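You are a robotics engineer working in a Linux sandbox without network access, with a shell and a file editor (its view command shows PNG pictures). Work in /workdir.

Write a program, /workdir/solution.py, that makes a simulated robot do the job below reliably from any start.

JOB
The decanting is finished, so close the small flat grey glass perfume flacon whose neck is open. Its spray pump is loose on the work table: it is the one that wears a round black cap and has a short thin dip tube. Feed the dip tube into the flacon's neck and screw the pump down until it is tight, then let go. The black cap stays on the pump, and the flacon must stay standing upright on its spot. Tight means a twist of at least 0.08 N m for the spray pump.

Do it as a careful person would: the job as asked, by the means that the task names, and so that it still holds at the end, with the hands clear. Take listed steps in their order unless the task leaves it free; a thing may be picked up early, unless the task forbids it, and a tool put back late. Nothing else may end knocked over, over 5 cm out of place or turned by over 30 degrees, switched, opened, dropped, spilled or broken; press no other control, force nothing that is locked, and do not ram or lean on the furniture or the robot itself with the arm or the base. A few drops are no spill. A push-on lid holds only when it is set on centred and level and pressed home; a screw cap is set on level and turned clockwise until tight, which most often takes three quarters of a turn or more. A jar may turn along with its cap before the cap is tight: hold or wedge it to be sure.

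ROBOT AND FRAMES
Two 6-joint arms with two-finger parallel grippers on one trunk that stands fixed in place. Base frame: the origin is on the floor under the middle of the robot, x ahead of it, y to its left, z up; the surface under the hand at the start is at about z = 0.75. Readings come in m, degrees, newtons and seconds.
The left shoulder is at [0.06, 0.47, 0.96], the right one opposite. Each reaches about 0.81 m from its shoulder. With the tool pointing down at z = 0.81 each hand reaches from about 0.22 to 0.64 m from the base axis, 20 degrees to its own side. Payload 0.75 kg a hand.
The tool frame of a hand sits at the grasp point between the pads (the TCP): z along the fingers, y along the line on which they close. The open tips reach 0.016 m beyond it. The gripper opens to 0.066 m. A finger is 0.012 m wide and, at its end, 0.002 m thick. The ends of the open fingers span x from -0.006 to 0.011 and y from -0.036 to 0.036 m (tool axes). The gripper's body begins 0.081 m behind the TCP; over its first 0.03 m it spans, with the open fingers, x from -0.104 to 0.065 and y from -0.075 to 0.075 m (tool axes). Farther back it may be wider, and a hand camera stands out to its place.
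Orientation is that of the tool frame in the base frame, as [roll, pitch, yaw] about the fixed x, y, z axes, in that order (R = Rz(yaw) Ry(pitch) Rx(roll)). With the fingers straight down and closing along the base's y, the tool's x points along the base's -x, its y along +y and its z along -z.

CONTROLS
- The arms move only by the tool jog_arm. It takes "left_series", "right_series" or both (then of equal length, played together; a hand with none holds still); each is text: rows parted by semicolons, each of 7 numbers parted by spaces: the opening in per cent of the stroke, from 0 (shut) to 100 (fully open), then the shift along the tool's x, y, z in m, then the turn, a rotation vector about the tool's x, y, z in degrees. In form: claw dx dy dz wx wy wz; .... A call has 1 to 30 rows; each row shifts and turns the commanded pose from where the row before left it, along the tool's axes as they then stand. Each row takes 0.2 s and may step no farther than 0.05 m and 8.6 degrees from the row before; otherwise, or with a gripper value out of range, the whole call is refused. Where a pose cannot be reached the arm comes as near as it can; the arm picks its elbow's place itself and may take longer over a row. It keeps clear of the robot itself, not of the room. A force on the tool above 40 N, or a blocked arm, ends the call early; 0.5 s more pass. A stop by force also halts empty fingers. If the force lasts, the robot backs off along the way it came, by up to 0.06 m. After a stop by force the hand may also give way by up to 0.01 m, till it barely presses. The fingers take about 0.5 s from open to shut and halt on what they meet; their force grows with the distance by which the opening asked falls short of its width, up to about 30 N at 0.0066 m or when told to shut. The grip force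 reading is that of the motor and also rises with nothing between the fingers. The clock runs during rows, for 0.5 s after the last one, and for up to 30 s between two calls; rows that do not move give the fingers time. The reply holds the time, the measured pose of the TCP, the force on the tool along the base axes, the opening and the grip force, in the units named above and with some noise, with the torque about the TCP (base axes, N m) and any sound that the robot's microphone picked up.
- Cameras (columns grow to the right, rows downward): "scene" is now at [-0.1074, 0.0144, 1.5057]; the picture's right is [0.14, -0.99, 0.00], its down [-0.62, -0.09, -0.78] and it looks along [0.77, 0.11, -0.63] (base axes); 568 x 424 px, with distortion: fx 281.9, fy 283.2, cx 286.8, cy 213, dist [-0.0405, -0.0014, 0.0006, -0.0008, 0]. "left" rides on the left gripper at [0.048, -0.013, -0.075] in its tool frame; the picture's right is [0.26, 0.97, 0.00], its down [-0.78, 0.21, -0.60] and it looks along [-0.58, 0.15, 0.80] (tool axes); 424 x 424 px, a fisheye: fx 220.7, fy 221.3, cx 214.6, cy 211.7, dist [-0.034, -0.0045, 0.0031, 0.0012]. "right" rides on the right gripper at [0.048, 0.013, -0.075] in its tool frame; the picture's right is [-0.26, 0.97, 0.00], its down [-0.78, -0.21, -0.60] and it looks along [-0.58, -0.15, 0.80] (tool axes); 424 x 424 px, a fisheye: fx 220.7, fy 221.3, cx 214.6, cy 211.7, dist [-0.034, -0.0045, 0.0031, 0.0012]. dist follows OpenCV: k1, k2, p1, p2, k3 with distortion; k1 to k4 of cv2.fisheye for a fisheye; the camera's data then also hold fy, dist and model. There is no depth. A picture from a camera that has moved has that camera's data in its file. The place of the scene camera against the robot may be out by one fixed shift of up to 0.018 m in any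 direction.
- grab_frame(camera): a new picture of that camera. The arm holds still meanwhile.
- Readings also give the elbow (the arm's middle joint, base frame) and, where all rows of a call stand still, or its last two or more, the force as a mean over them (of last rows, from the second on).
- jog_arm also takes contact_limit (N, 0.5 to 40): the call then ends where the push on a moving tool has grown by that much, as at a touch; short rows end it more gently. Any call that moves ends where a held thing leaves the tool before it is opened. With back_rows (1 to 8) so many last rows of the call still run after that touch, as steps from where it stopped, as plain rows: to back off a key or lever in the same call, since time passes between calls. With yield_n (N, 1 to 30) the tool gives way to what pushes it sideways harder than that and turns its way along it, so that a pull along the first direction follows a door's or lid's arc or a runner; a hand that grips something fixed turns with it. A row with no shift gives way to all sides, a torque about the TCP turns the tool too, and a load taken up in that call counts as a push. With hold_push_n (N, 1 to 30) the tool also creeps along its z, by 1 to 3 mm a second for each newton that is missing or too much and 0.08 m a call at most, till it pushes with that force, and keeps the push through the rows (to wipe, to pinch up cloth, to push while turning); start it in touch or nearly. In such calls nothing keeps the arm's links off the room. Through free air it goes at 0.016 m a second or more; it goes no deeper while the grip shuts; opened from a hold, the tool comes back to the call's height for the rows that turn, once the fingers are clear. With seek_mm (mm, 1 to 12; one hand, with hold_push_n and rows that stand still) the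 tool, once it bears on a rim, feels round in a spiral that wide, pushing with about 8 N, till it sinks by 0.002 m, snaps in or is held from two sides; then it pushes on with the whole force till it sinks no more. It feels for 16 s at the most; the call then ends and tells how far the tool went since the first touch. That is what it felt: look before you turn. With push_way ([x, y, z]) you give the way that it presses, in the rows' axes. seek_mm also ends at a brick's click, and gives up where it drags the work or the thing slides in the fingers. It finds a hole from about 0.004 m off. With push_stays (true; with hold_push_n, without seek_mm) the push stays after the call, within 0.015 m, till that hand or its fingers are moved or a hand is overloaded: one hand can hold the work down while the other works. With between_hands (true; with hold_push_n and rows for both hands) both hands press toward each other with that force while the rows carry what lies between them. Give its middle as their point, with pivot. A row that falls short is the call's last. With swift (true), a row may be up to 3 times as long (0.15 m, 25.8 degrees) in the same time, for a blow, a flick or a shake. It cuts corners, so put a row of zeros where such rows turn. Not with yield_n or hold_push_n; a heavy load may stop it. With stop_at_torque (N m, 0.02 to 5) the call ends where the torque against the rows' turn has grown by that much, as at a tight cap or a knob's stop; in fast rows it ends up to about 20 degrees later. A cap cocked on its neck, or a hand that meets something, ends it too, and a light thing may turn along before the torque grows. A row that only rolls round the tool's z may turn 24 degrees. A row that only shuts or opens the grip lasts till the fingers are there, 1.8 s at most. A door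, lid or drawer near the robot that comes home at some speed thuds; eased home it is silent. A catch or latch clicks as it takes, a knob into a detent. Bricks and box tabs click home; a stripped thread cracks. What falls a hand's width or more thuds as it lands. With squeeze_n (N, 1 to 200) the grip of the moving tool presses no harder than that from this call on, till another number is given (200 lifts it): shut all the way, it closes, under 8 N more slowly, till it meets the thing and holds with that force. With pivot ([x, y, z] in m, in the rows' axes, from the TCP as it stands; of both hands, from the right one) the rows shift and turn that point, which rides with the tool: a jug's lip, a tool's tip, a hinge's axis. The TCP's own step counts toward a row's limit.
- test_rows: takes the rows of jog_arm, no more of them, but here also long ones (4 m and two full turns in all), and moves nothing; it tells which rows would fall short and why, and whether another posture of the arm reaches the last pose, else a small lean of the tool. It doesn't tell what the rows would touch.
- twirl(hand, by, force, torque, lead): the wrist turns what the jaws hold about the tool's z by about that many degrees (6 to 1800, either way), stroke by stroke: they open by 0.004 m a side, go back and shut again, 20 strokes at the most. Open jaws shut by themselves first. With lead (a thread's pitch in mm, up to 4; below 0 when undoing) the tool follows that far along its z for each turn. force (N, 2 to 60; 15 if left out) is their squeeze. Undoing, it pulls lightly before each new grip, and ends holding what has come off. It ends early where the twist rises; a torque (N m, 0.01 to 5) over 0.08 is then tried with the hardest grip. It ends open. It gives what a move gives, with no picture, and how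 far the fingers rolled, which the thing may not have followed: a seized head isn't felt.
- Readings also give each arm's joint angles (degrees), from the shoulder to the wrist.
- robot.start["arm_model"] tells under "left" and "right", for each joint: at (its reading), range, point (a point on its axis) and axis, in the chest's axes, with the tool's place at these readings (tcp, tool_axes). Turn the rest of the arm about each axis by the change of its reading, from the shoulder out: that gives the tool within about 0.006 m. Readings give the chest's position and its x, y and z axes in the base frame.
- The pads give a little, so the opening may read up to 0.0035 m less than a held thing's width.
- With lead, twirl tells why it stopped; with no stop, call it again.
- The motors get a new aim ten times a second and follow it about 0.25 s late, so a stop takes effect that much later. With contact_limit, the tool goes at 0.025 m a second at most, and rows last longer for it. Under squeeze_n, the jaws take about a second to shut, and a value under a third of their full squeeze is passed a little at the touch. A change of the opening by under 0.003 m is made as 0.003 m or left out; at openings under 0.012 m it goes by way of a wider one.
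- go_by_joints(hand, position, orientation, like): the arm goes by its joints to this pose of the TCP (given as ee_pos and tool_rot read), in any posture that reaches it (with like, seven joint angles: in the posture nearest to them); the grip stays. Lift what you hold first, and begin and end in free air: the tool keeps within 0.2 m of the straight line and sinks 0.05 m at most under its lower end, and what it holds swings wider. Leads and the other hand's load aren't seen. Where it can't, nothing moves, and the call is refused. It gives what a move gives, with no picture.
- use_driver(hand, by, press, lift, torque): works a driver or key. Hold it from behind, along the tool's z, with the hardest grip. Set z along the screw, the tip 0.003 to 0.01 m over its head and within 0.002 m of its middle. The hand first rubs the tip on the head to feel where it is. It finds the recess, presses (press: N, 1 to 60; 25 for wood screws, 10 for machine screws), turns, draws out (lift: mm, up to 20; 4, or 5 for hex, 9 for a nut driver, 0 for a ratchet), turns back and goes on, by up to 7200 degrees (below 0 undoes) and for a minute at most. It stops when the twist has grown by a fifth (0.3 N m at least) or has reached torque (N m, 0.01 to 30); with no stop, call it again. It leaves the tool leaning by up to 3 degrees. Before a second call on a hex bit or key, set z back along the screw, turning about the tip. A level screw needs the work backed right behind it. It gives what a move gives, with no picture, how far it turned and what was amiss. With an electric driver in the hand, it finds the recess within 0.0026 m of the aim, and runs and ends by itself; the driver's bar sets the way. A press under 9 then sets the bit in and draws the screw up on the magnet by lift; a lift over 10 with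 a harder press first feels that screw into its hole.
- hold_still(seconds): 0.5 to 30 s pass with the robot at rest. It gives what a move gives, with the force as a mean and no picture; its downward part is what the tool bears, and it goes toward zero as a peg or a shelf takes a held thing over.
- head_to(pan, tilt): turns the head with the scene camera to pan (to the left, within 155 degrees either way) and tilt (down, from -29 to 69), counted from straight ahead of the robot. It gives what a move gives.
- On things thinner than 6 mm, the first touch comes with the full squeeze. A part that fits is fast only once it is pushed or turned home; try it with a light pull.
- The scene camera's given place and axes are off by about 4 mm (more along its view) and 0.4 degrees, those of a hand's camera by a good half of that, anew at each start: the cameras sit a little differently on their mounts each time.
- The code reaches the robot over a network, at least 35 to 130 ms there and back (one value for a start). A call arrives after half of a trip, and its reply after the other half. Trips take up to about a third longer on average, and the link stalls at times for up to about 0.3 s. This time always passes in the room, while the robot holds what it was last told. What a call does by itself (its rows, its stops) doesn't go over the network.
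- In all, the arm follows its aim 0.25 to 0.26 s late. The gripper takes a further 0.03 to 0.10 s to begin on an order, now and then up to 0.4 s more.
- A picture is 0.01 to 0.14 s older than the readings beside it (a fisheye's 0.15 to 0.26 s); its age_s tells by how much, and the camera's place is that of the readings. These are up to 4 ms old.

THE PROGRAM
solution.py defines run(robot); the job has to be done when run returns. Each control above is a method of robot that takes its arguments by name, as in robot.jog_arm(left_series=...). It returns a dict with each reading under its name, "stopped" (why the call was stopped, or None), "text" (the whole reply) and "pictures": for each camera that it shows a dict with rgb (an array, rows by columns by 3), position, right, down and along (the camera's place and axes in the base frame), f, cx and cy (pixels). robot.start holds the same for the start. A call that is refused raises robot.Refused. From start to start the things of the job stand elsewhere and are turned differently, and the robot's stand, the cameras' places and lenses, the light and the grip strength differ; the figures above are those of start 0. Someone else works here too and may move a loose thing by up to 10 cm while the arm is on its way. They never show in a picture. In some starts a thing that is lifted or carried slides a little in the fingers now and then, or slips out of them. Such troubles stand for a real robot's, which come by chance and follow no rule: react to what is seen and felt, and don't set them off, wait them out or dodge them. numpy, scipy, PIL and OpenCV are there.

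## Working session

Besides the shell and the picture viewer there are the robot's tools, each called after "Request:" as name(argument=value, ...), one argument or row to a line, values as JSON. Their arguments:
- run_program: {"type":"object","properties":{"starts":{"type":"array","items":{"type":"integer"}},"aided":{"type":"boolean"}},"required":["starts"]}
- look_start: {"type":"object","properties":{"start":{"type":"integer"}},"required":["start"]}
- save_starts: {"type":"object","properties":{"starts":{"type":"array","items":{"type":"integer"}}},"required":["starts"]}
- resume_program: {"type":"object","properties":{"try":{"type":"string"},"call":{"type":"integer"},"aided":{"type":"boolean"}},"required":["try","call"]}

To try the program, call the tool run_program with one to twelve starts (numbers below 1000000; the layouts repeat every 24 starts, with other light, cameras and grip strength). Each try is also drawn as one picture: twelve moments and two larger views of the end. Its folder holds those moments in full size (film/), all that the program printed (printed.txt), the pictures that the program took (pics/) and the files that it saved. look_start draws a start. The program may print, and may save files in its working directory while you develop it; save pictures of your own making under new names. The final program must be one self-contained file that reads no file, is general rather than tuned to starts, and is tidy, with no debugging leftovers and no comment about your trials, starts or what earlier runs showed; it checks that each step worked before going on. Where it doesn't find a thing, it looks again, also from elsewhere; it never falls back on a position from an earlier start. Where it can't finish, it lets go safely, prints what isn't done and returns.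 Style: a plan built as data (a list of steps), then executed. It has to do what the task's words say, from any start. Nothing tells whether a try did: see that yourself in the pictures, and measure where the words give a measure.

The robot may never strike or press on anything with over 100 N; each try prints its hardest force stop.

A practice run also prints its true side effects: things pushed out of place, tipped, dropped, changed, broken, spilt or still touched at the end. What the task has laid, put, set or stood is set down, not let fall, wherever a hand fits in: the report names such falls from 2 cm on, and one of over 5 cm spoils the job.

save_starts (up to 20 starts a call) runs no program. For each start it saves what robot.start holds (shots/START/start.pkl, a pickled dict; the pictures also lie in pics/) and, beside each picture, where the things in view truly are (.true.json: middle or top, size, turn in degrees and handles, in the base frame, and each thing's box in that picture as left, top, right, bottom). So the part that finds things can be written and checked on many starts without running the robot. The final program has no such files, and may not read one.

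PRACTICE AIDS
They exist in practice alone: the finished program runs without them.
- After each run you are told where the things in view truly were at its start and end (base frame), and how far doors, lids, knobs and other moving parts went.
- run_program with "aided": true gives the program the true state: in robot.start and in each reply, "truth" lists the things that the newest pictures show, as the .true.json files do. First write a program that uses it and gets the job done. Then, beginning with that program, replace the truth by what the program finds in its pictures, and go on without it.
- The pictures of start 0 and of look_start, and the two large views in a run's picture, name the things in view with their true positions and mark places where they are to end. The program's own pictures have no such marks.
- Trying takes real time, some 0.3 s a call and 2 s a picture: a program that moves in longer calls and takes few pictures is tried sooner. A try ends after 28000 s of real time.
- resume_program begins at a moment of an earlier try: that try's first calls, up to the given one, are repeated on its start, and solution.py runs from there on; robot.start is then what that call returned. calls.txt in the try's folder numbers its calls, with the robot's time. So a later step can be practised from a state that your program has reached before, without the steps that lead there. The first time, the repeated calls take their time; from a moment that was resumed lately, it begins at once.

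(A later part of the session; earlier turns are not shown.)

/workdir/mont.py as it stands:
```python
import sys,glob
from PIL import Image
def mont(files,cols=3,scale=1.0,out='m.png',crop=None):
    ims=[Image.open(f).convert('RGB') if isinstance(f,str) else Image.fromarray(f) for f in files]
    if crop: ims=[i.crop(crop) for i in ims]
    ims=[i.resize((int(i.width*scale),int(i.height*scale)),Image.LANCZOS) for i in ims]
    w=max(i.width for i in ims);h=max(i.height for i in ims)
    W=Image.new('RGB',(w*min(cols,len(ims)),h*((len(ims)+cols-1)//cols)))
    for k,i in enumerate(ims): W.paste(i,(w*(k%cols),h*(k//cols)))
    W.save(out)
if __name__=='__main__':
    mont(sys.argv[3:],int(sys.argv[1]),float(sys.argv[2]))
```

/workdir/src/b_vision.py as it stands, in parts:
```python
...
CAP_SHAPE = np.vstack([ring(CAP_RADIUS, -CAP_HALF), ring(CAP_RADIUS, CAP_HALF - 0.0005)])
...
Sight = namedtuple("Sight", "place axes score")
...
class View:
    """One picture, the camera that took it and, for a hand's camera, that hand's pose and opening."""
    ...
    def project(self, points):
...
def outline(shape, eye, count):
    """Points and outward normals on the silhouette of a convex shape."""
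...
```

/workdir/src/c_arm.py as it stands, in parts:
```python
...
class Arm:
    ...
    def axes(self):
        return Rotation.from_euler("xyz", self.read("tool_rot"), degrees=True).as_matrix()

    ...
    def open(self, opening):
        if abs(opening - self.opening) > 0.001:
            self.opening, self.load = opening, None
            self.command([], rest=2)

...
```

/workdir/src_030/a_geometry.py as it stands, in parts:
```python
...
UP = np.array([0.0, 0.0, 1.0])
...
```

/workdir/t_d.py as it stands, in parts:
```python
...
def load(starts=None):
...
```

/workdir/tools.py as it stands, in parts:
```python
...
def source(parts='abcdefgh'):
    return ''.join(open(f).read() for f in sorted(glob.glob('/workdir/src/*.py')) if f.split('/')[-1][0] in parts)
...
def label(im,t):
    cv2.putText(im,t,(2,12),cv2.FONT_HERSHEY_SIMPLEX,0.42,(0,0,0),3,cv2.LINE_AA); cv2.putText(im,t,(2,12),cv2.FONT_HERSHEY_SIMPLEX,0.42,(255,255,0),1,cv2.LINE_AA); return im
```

```bash
cd /workdir && cat > t_ld.py <<'E'
"raw pictures with the load's guess (yellow) and fit (cyan)"
from tools import *
import sys
exec(source('ab'))
ims=[]
for a in sys.argv[1:]:
    run,k=a.split(':'); L,P=pickle.load(open(f'runs/{run}/log.pkl','rb'))
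    for n in map(int,k.split(',')):
        e=[e for e in L if e['op']=='refine' and e['kind']=='pump' and e['n']==n][0]; v=View(P[n],P[n]['hand'])
        x0,y0=(150,90) ; S=2.0; im=cv2.resize(P[n]['rgb'][y0:y0+170,x0-20:x0+140],None,fx=S,fy=S,interpolation=cv2.INTER_CUBIC); im=np.uint8(255*(im/255.)**0.55)
        for s,col in((Sight(*e['guess']),(255,255,0)),(Sight(*e['out']),(0,220,255))):
            Q=np.vstack([outline(CAP_SHAPE,(v.eye-s.place)@s.axes,30)[0],np.outer([0.022,0.035,0.047],UP)])
            for x,y in (v.project(s.place+Q@s.axes.T)-[x0-20,y0]+0.5)*S-0.5: cv2.circle(im,(int(x*16),int(y*16)),13,col,-1,cv2.LINE_AA,4)
        ims.append(label(im,'%s %d %.2f'%(run[-2:],n,e['out'][2])))
mont(ims,4,1)
E
python t_ld.py 032_start50:38,81,92,109 032_start51:90,123,141,262 032_start55:51,104,118,142
```

```text
(no output)
```

View /workdir/m.png

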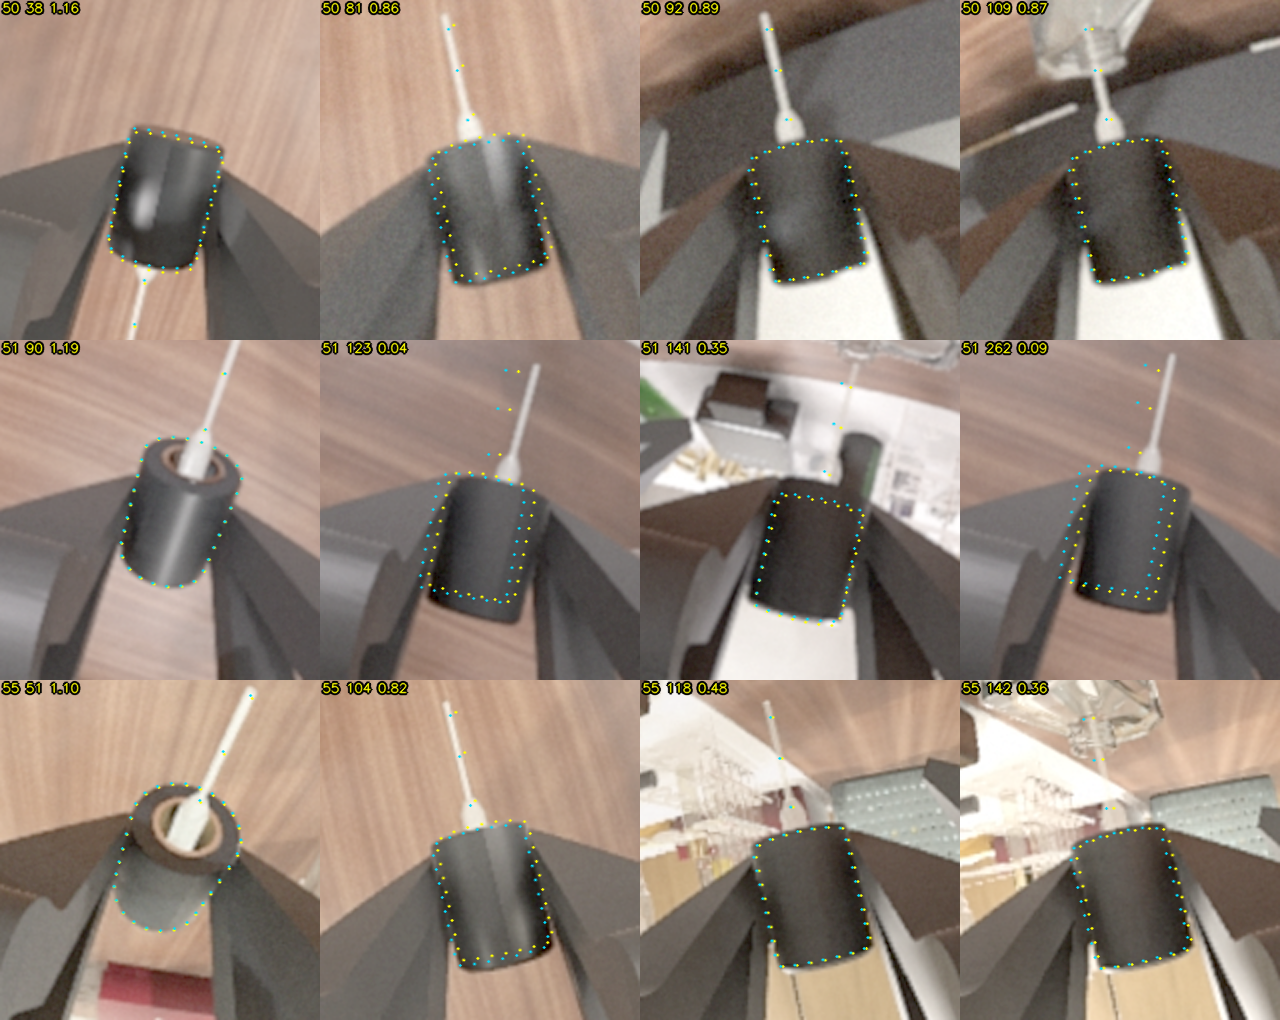

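```bash
cd /workdir && wc -l src/*.py && cat build.sh && cat src/a_geometry.py src/b_vision.py
```

```text
  102 src/a_geometry.py
  350 src/b_vision.py
  254 src/c_arm.py
  201 src/d_planning.py
  542 src/e_job.py
   53 src/h_plan.py
 1502 total
#!/bin/bash
cd /workdir; cat src/*.py > solution.py
for f in "$@"; do cat dev/$f.py >> solution.py; done
python -c "import ast;ast.parse(open('solution.py').read())" && wc -l solution.py
"""Close the small perfume flacon: feed its spray pump into the neck and screw it tight."""
from collections import namedtuple
from functools import partial
from itertools import product

import cv2
import numpy as np
from scipy.linalg import block_diag
from scipy.spatial.transform import Rotation

UP = np.array([0.0, 0.0, 1.0])
TABLE = 0.75

# The pump, measured along its axis from the middle of its black cap.
CAP_RADIUS, CAP_HALF, HOUSING_END, TUBE_END = 0.011, 0.014, 0.022, 0.047
# The flacon, measured from the middle of its mouth.
FLACON_HEIGHT, FLACON_HALF_WIDTH, FLACON_HALF_DEPTH = 0.052, 0.027, 0.0115
SEATED = 0.008          # height of the cap's middle over the mouth when the pump sits on the thread


class Setback(Exception):
    """A step did not work out."""


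# ---------------------------------------------------------------- geometry

def unit(v):
    v = np.asarray(v, float)
    return v / np.linalg.norm(v, axis=-1, keepdims=True)


def length(v):
    return np.linalg.norm(v, axis=-1)


def turn(vector):
    """Rotation matrix of a rotation vector in degrees."""
    return Rotation.from_rotvec(vector, degrees=True).as_matrix()


def turn_vector(matrix):
    return Rotation.from_matrix(matrix).as_rotvec(degrees=True)


def about(axis, degrees):
    """Rotation matrices about one of the base axes."""
    angle = np.radians(np.asarray(degrees, float))
    k = "xyz".index(axis)
    i, j = (k + 1) % 3, (k + 2) % 3
    matrix = np.zeros(angle.shape + (3, 3))
    matrix[..., k, k] = 1
    matrix[..., i, i] = matrix[..., j, j] = np.cos(angle)
    matrix[..., j, i], matrix[..., i, j] = np.sin(angle), -np.sin(angle)
    return matrix


def apply(matrix, vector):
    return (matrix @ np.asarray(vector, float)[..., None])[..., 0]


def heading(degrees):
    return about("z", degrees)[..., 0]


def azimuth(v):
    return np.degrees(np.arctan2(v[..., 1], v[..., 0]))


def wrap(degrees, period=360):
    return (degrees + period / 2) % period - period / 2


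def frame(z, y):
    z = unit(z)
    y = unit(y - z * (y @ z))
    return np.column_stack([np.cross(y, z), y, z])


def righting(direction):
    """The least rotation that points a downward direction straight down."""
    return turn(np.degrees(np.cross(direction, -UP)))


def leaning(toward, lean, spin=0.0):
    """Tool axes with the fingers `lean` degrees off the vertical, pointing to the azimuth `toward`.

    With no spin the hand camera is on the lower side."""
    return about("z", toward) @ about("y", 180.0 - np.asarray(lean)) @ about("z", spin)


def ring(radius, z, count=24):
    return heading(np.arange(count) * 360 / count) * radius + z * UP


def slab(a, b, chamfer, z):
    return np.array([[i * x, j * y, z] for i in (1, -1) for j in (1, -1)
                     for x, y in ((a, b - chamfer), (a - chamfer, b))])


def choices(*ranges):
    """Every combination of the given values, as one array for each range."""
    return np.array(list(product(*ranges)), float).T


# ---------------------------------------------------------------- vision

CAP_SHAPE = np.vstack([ring(CAP_RADIUS, -CAP_HALF), ring(CAP_RADIUS, CAP_HALF - 0.0005)])
PUMP_SHAPE = np.vstack([CAP_SHAPE, ring(0.001, TUBE_END, 6)])
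BODY_SHAPE = np.vstack([slab(FLACON_HALF_WIDTH, FLACON_HALF_DEPTH, 0.003, 0.001 - FLACON_HEIGHT),
                        slab(FLACON_HALF_WIDTH, FLACON_HALF_DEPTH, 0.003, -0.0115),
                        slab(0.0235, 0.009, 0.0025, -0.0075)])
NECK_SHAPE = np.vstack([ring(0.0048, 0), ring(0.0048, -0.007)])

# How glass looks across its outline: stations in mm, from the inside outward, and what each step from one to the
# next counts if it begins greyer than the last station, grows brighter, changes its tint or changes its brightness.
Profile = namedtuple("Profile", "shape count stations weights")
BODY = Profile(BODY_SHAPE, 64, [-3.5, -1.8, -0.6, 0.6, 1.8, 3.2, 5.5],
               [[0.13, 0.17, 0.10, -0.07, -0.19, -0.21],
                [-0.06, 0.09, 0.04, 0.04, -0.01, 0.03],
                [0.02, 0.15, 0.34, 0.17, -0.06, -0.29],
                [0.03, 0.05, 0.17, 0.11, -0.13, -0.17]])
NECK = Profile(NECK_SHAPE, 32, [-2.0, -0.8, 0.8, 2.0, 3.5],
               [[0.11, 0.03, -0.04, -0.02],
                [-0.05, 0.26, 0.18, -0.13],
                [-0.06, 0.14, 0.14, -0.03],
                [-0.11, 0.14, 0.18, -0.11]])
LAYERS = {"red": (1, 0, 0), "blue": (0, 0, 1), "light": (0.33, 0.34, 0.33),
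          "pale": (-1, 0, 1), "grey": (-2, 2.6, -0.6)}
MAP_STEP = 0.002

Sight = namedtuple("Sight", "place axes score")
NOTHING = Sight(np.array([0.4, 0.0, TABLE]), np.eye(3), 0.0)


def ranked(sights):
    return sorted([*sights, NOTHING], key=lambda sight: -sight.score)


class View:
    """One picture, the camera that took it and, for a hand's camera, that hand's pose and opening."""

    def __init__(self, picture, hand=None):
        self.picture, self.hand = picture, hand
        self.eye = np.array(picture["position"], float)
        u, _, v = np.linalg.svd(np.column_stack([picture[k] for k in ("right", "down", "along")]))
        self.axes = u @ v
        self.layers = {}
        tints, light = self.layer("grey", 1.5), self.layer("light", 1.5)
        wooden = (tints < -0.2) & (tints > -0.9) & (light > 4)
        self.wood_tint, self.wood_light = (np.median(tints[wooden]), np.median(light[wooden])) if wooden.any() else (-0.4, 4.8)

    def pixel_at(self, point):
        """The size of a pixel, in metres, at a point."""
        return length(point - self.eye) / self.picture["f"]

    def project(self, points):
        x, y, z = np.moveaxis((points - self.eye) @ self.axes, -1, 0)
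        p, k = self.picture, self.picture["dist"]
        if p["model"] == "fisheye":
            r = np.hypot(x, y) + 1e-12
            t = np.arctan2(r, z)
            gain = t * np.polyval([k[3], k[2], k[1], k[0], 1], t * t) / r
            u, v = x * gain, y * gain
        else:
            x, y = x / z, y / z
            r2 = x * x + y * y
            gain = np.polyval([k[4], k[1], k[0], 1], r2)
            u = x * gain + 2 * k[2] * x * y + k[3] * (r2 + 2 * x * x)
            v = y * gain + 2 * k[3] * x * y + k[2] * (r2 + 2 * y * y)
        return np.stack([u * p["f"] + p["cx"], v * p["fy"] + p["cy"]], -1)

    def shows(self, points):
        """Whether the lines of sight to these points lie in the picture and pass the hand's own fingers."""
        pixels, size = self.project(points), np.array(self.picture["rgb"].shape[1::-1])
        shown = ((pixels > 3) & (pixels < size - 4)).all(-1)
        if self.hand:
            place, axes, opening = self.hand
            shown &= length(pixels - [self.picture["cx"], self.picture["cy"]]) < 1.02 * self.picture["f"]
            eye, rays = (self.eye - place) @ axes, (points - self.eye) @ axes
            for face in (0.012, 0.007, 0.002, -0.003, -0.008):
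                hit = eye + rays * (face - eye[0]) / np.minimum(rays[..., :1], -1e-6)
                shown &= (hit[..., 2] > 0.019) | ((np.abs(hit[..., 1]) < opening / 2 - 0.001) & (hit[..., 2] > -0.055))
        return shown

    def layer(self, name, blur):
        """One mix of the logarithms of the colours."""
        if (name, blur) not in self.layers:
            logs = np.log(cv2.GaussianBlur(np.float32(self.picture["rgb"]), (0, 0), blur) + 10)
            self.layers[name, blur] = logs @ np.float32(LAYERS[name])
        return self.layers[name, blur]

    def at(self, name, blur, pixels):
        return cv2.remap(self.layer(name, blur), np.float32(pixels), None,
                         cv2.INTER_LINEAR, borderMode=cv2.BORDER_REPLICATE)

    def greyness(self, blur, pixels):
        """About 0 on the table's wood, 1 on what is black, grey or white, and -1 on what is red."""
        return np.clip(1.25 * (1 - self.at("grey", blur, pixels) / self.wood_tint), -1, 1)

    def wood(self, pixels):
        return np.clip(4 * (0.85 - np.abs(self.greyness(1.0, pixels))), 0, 1)

    def glass(self, pixels, wood=0.0, full=1.0):
        """From 0 on wood of the given greyness to 1 on what is greyer by `full` without being dark."""
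        bright = np.clip(4 * (self.at("light", 1.0, pixels) - self.wood_light + 0.75), 0, 1)
        return np.clip((self.greyness(1.0, pixels) - wood) / full, 0, 1) * bright

    def across(self, points, normals, places, axes):
        """Pixels of a model's points for many poses, their normals in the picture, and weights for their mean."""
        pixels = self.project(places[:, None] + points @ axes.transpose(0, 2, 1))
        steps = self.project(places[0] + (points + 1e-4 * normals) @ axes[0].T) - pixels[0]
        shown = self.shows(places[0] + (points + 0.001 * normals) @ axes[0].T)
        return pixels, unit(steps), shown / max(shown.sum(), 0.7 * len(shown))


def outline(shape, eye, count):
    """Points and outward normals on the silhouette of a convex shape."""
    centre = shape.mean(0)
    seen = (shape - eye) @ frame(centre - eye, np.array([0.31, 0.52, 0.79]))
    flat = seen[:, :2] / seen[:, 2:]
    first = cv2.convexHull(np.float32(flat), returnPoints=False).ravel()
    second = np.roll(first, -1)
    run = np.r_[0, np.cumsum(length(flat[second] - flat[first]))]
    where = np.interp((np.arange(count) + 0.5) / count * run[-1], run, np.arange(len(run)))
    a, b = shape[first[where.astype(int)]], shape[second[where.astype(int)]]
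    points = a + (b - a) * (where % 1)[:, None]
    normals = unit(np.cross(b - a, points - eye))
    return points, normals * np.sign(((points - centre) * normals).sum(1, keepdims=True))


def cap_score(view, places, axes, width):
    """How much darker the picture is on the cap's wall than beside it; the glossy top may have any shade."""
    def steps(points, normals):
        pixels, normals, weights = view.across(points, normals, places, axes)
        outer, inner = pixels + normals * width, pixels - normals * width
        red, blue = (view.at(name, 0.6 * width, outer) - view.at(name, 0.6 * width, inner) for name in ("red", "blue"))
        return red, np.maximum(np.abs(red), np.abs(red - blue)), weights

    eye = (view.eye - places[0]) @ axes[0]
    points, normals = outline(CAP_SHAPE, eye, 64)
    darker, other, weights = steps(points, normals)
    on_top = (points[:, 2] < 1e-6 - CAP_HALF) & (eye[2] < -CAP_HALF)
    marks = np.where(on_top, 0.75 * np.tanh(other / 0.5), np.tanh(darker / 0.5))
    if on_top.any():
        near = points[on_top] * [-1, -1, 1]
        facing = near[:, :2] @ eye[:2] > CAP_RADIUS ** 2
        marks[:, on_top] += 0.6 * facing * np.tanh(steps(near, normals[on_top])[0] / 0.5)
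    return marks @ weights


def tube_ridge(view, places, axes, width, stations):
    """How much whiter the picture is on the pump's axis than beside it, at these stations."""
    eye = (view.eye - places[0]) @ axes[0]
    pixels, normals, _ = view.across(np.outer(stations, UP), unit(np.cross(UP, eye)), places, axes)
    aside = normals * (width + 0.0012 / view.pixel_at(places[0]))
    ridge = 0
    for name in ("blue", "pale"):
        on, left, right = (view.at(name, 0.6 * width, pixels + s) for s in (0, aside, -aside))
        ridge = ridge + on - np.maximum(left, right)
    return ridge


def pump_score(view, places, axes, width, shown=TUBE_END):
    """A black cap with a white tube, of which so much, counted from the cap's middle, is in the open."""
    score = cap_score(view, places, axes, width)
    stations = np.linspace(HOUSING_END - 0.002, TUBE_END - 0.002, 14)
    if shown > stations[1]:
        ridge = tube_ridge(view, places, axes, width, stations[stations < shown])
        score = score + 0.6 * np.tanh(ridge / 0.3).mean(1)
    if shown >= TUBE_END:
        ends = tube_ridge(view, places, axes, width, TUBE_END + width * view.pixel_at(places[0]) * np.array([-1, 1, 2]))
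        score = score + 0.15 * np.tanh((ends[:, 0] - np.maximum(ends[:, 1:].max(1), 0)) / 0.6)
    return score


def glass_score(view, places, axes, width):
    """How well the flacon's silhouette parts grey glass from brown wood of a like brightness."""
    eye = (view.eye - places[0]) @ axes[0]
    pixels, normals, weights = view.across(*outline(BODY_SHAPE, eye, 96), places, axes)
    blur = 0.6 * width
    outer, inner = pixels + normals * width, pixels - normals * width
    grey = view.greyness(blur, inner) - np.maximum(view.greyness(blur, outer), -0.15)
    step = np.abs(view.at("light", blur, inner) - view.at("light", blur, outer))
    return (np.tanh(grey / 0.5) * np.clip(2 - step / 0.5, 0, 1)) @ weights


def profile_score(profile, view, places, axes, width):
    """How well a close picture follows the profile of a glass part's outline."""
    eye, scale = (view.eye - places[0]) @ axes[0], max(1.0, width / 1.5)
    pixels, normals, weights = view.across(*outline(profile.shape, eye, profile.count), places, axes)
    stations = np.array(profile.stations) * 0.001 * scale / view.pixel_at(places[0] + profile.shape.mean(0))
    pixels = np.float32(pixels)[:, :, None] + np.float32(normals[:, None] * stations[:, None])
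    grey, light = (view.at(name, blur * scale, pixels.reshape(len(places), -1, 2)).reshape(pixels.shape[:3])
                   for name, blur in (("grey", 1.0), ("light", 0.7)))
    tint = grey / np.float32(view.wood_tint)
    outer = np.minimum(tint[..., -1:], 1.12)
    greyer = np.tanh((outer - tint[..., :-1]) / (0.45 * np.maximum(outer, 0.35))) * np.clip(outer / 0.2, 0, 1)
    brighter = np.tanh(np.diff(light) / 0.12)
    marks = np.concatenate([greyer, brighter, np.tanh(np.abs(np.diff(tint)) / 0.2), np.abs(brighter)], -1)
    return marks @ np.float32(profile.weights).ravel() @ weights


def body_score(view, places, axes, width):
    return profile_score(BODY, view, places, axes, width)


def open_score(view, places, axes, width):
    """The flacon with its bare neck."""
    return body_score(view, places, axes, width) + profile_score(NECK, view, places, axes, width)


def capped_score(view, places, axes, width):
    """A cap that stands on the neck of a flacon."""
    return cap_score(view, places + SEATED * axes[..., 2], axes * [1, -1, -1], width)


def closed_score(view, places, axes, width):
    return capped_score(view, places, axes, width) + body_score(view, places, axes, width)


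def mark(score, view, place, axes, width=1.5):
    return float(score(view, place[None], axes[None], width)[0])


def fit(score, view, guess, moves, doubt, widths, count):
    """Refine a pose by cross-entropy search, judging edges over so many pixels in each round.

    Each row of `moves` is a shift and a turn that span the search at first; `doubt` tells for
    each of them how many times as far the guess may plausibly be off."""
    random = np.random.default_rng(0)
    mean, cover = np.zeros(6), np.eye(6)
    for width in widths:
        tries = mean + random.standard_normal((count, 6)) @ np.linalg.cholesky(cover + 1e-9 * np.eye(6)).T
        tries[0] = mean
        shifts, turns = np.hsplit(tries @ moves, 2)
        marks = score(view, guess.place + shifts, turn(turns) @ guess.axes, width)
        marks = marks - 0.004 * ((tries / doubt) ** 2).sum(1)
        best = tries[np.argsort(-marks)[:count // 10]] - mean
        mean, cover = mean + best.mean(0), 0.3 * cover + 0.7 * best.T @ best / len(best)
    place, axes = guess.place + mean @ moves[:, :3], turn(mean @ moves[:, 3:]) @ guess.axes
    return Sight(place, axes, mark(score, view, place, axes, widths[-1]))


def refine(score, view, guess, shift, lean, spin=0.0, depth=0.0, pitch=0.0):
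    """Fit a thing that is known to about `shift` metres across the line of sight and `depth` along it.

    In degrees, it may `lean` sideways, `pitch` toward the camera and `spin` about the vertical."""
    across, upward, along = frame(guess.place - view.eye, UP).T
    moves = block_diag([shift * across, shift * upward, depth * along],
                       [lean * np.cross(across, UP), pitch * across, spin * UP])
    first = max(1.5, 0.8 * shift / view.pixel_at(guess.place))
    widths = np.round(2 * np.geomspace(first, 1.5, 4)) / 2
    return fit(score, view, guess, moves, 1, [*np.repeat(widths, 3), 1.5, 1.5], 240)


def track(score, view, before, play):
    """A thing within `play` metres of where it was before, unless it has plainly shifted."""
    same, shifted = refine(score, view, before, play, 1000 * play, 1000 * play), refine(score, view, before, 0.003, 3, 3)
    return shifted if shifted.score > same.score + 0.1 else same


def offsets(reach, step=0.0028):
    """A grid of offsets within a circle, the nearest first."""
    grid = choices(*[np.arange(-(reach // step), reach // step + 1) * step] * 2).T
    return grid[np.argsort(length(grid))][:np.sum(length(grid) <= reach)]


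def scan(score, view, places, axes):
    """The best of these places for a thing that is turned this way, judged roughly."""
    width = max(1.0, round(0.005 / view.pixel_at(places[0])) / 2)
    marks = score(view, places, np.broadcast_to(axes, (len(places), 3, 3)), width)
    return Sight(places[np.argmax(marks)], axes, marks.max())


def seek(score, view, guess, reach, lean=0, spin=0):
    """Fit a thing that may be `reach` off across the line of sight, and lean and spin by so many degrees."""
    basis = frame(guess.place - view.eye, UP)
    twists = product(offsets(lean, 6) @ [np.cross(basis[:, 0], UP), basis[:, 0]], range(-spin, spin + 1, 10))
    starts = [scan(score, view, guess.place + offsets(reach) @ basis.T[:2], turn(tilt + yaw * UP) @ guess.axes)
              for tilt, yaw in twists]
    return ranked(refine(score, view, start, 0.003, 2, spin=3, depth=0.004, pitch=2)
                  for start in [guess, *ranked(starts)[:min(3, len(starts))]])[0]


def table_map(centre, half, z):
    x, y = (np.arange(c - h, c + h, MAP_STEP) for c, h in zip(centre, np.broadcast_to(half, 2)))
    return np.stack([*np.meshgrid(x, y, indexing="ij"), np.full((len(x), len(y)), z)], -1)


def disc(radius):
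    return cv2.getStructuringElement(cv2.MORPH_ELLIPSE, (2 * int(radius / MAP_STEP) + 1,) * 2)


def share(view, measure, points):
    """The mean of a measure over those of the points that the picture shows."""
    shown = view.shows(points)
    return float((measure(view.project(points)) * shown).sum() / max(shown.sum(), 0.6 * shown.size))


def blobs(view, grid, values, size):
    """Places of a map where a patch stands out from the bare wood round it, the plainest first."""
    shown = view.shows(grid)
    values = np.where(shown, values, np.median(values[shown]) if shown.any() else 0)
    values = cv2.GaussianBlur(np.float32(values), (0, 0), 0.003 / MAP_STEP)
    stands = cv2.morphologyEx(values, cv2.MORPH_TOPHAT, disc(size))
    stands = cv2.GaussianBlur(stands, (0, 0), 0.3 * size / MAP_STEP)
    peaks = (stands == cv2.dilate(stands, disc(0.6 * size))) & (stands > 0.05)
    marks = [height * share(view, view.wood, spot + ring(1.5 * size, 0, 48)[None]) ** 2
             for spot, height in zip(grid[peaks], stands[peaks])]
    return grid[peaks][np.argsort(marks)[::-1][:5]]


def search(score, shape, view, spots, poses, sag):
    """Fits of a thing that rests on bare wood at one of the spots, turned like one of the poses.

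    `sag` is how far its height may seem to be off."""
    found = []
    for spot in spots:
        pixel = view.pixel_at(spot)
        widths = [max(1.0, round(2 * w / pixel) / 2) for w in (0.0025, 0.0016, 0.001)]
        starts = ranked(scan(score, view, spot + offsets(0.015) @ np.eye(3)[:2], axes) for axes in poses)
        sight = ranked(fit(score, view, start, np.diag([0.002, 0.002, sag, 0, 0, 5]), [4, 4, 1, 1, 1, 4],
                           np.repeat(widths, 3), 120) for start in starts[:3])[0]
        points, normals = outline(shape, (view.eye - sight.place) @ sight.axes, 48)
        around = sight.place + (points + max(0.006, 3.5 * pixel) * normals)[None] @ sight.axes.T
        found.append(sight._replace(score=sight.score * min(1, 1.3 * share(view, view.wood, around)) ** 2))
    return found


def search_pump(view, centre, half):
    """Sightings of the lying pump within a window on the table, the best first."""
    grid = table_map(centre, half, TABLE + CAP_RADIUS)
    spots = blobs(view, grid, -view.at("red", 0.6, view.project(grid)), 0.02)
    poses = [frame(heading(a), UP) for a in np.arange(0, 360, 7.5)]
    return ranked(search(pump_score, PUMP_SHAPE, view, spots, poses, 0.006 if view.hand else 0.001))


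def search_flacon(view, centre, half):
    """Sightings of the standing flacon within a window on the table, the best first."""
    grid = table_map(centre, np.add(half, 0.03), TABLE + FLACON_HEIGHT / 2)
    spots = blobs(view, grid, view.glass(view.project(grid)), 0.035) + UP * FLACON_HEIGHT / 2
    poses = about("z", range(0, 180, 12))
    found = []
    for sight in search(glass_score, BODY_SHAPE, view, spots, poses, 0.006 if view.hand else 0.001):
        points, _ = outline(BODY_SHAPE, (view.eye - sight.place) @ sight.axes, 48)
        rings = points.mean(0) + (points - points.mean(0)) * np.array([1.3, 0.3, 0.6, 0.8])[:, None, None]
        rings = sight.place + rings @ sight.axes.T
        wood = max(0, np.percentile(view.greyness(1.0, view.project(rings[:1])), 35))
        glassy = share(view, partial(view.glass, wood=wood, full=0.35), rings[1:])
        whole = min(1, 1.3 * view.shows(rings).mean())
        found.append(sight._replace(score=sight.score * min(1, 1.1 * glassy) ** 3 * whole ** 2))
    return ranked(found)
```

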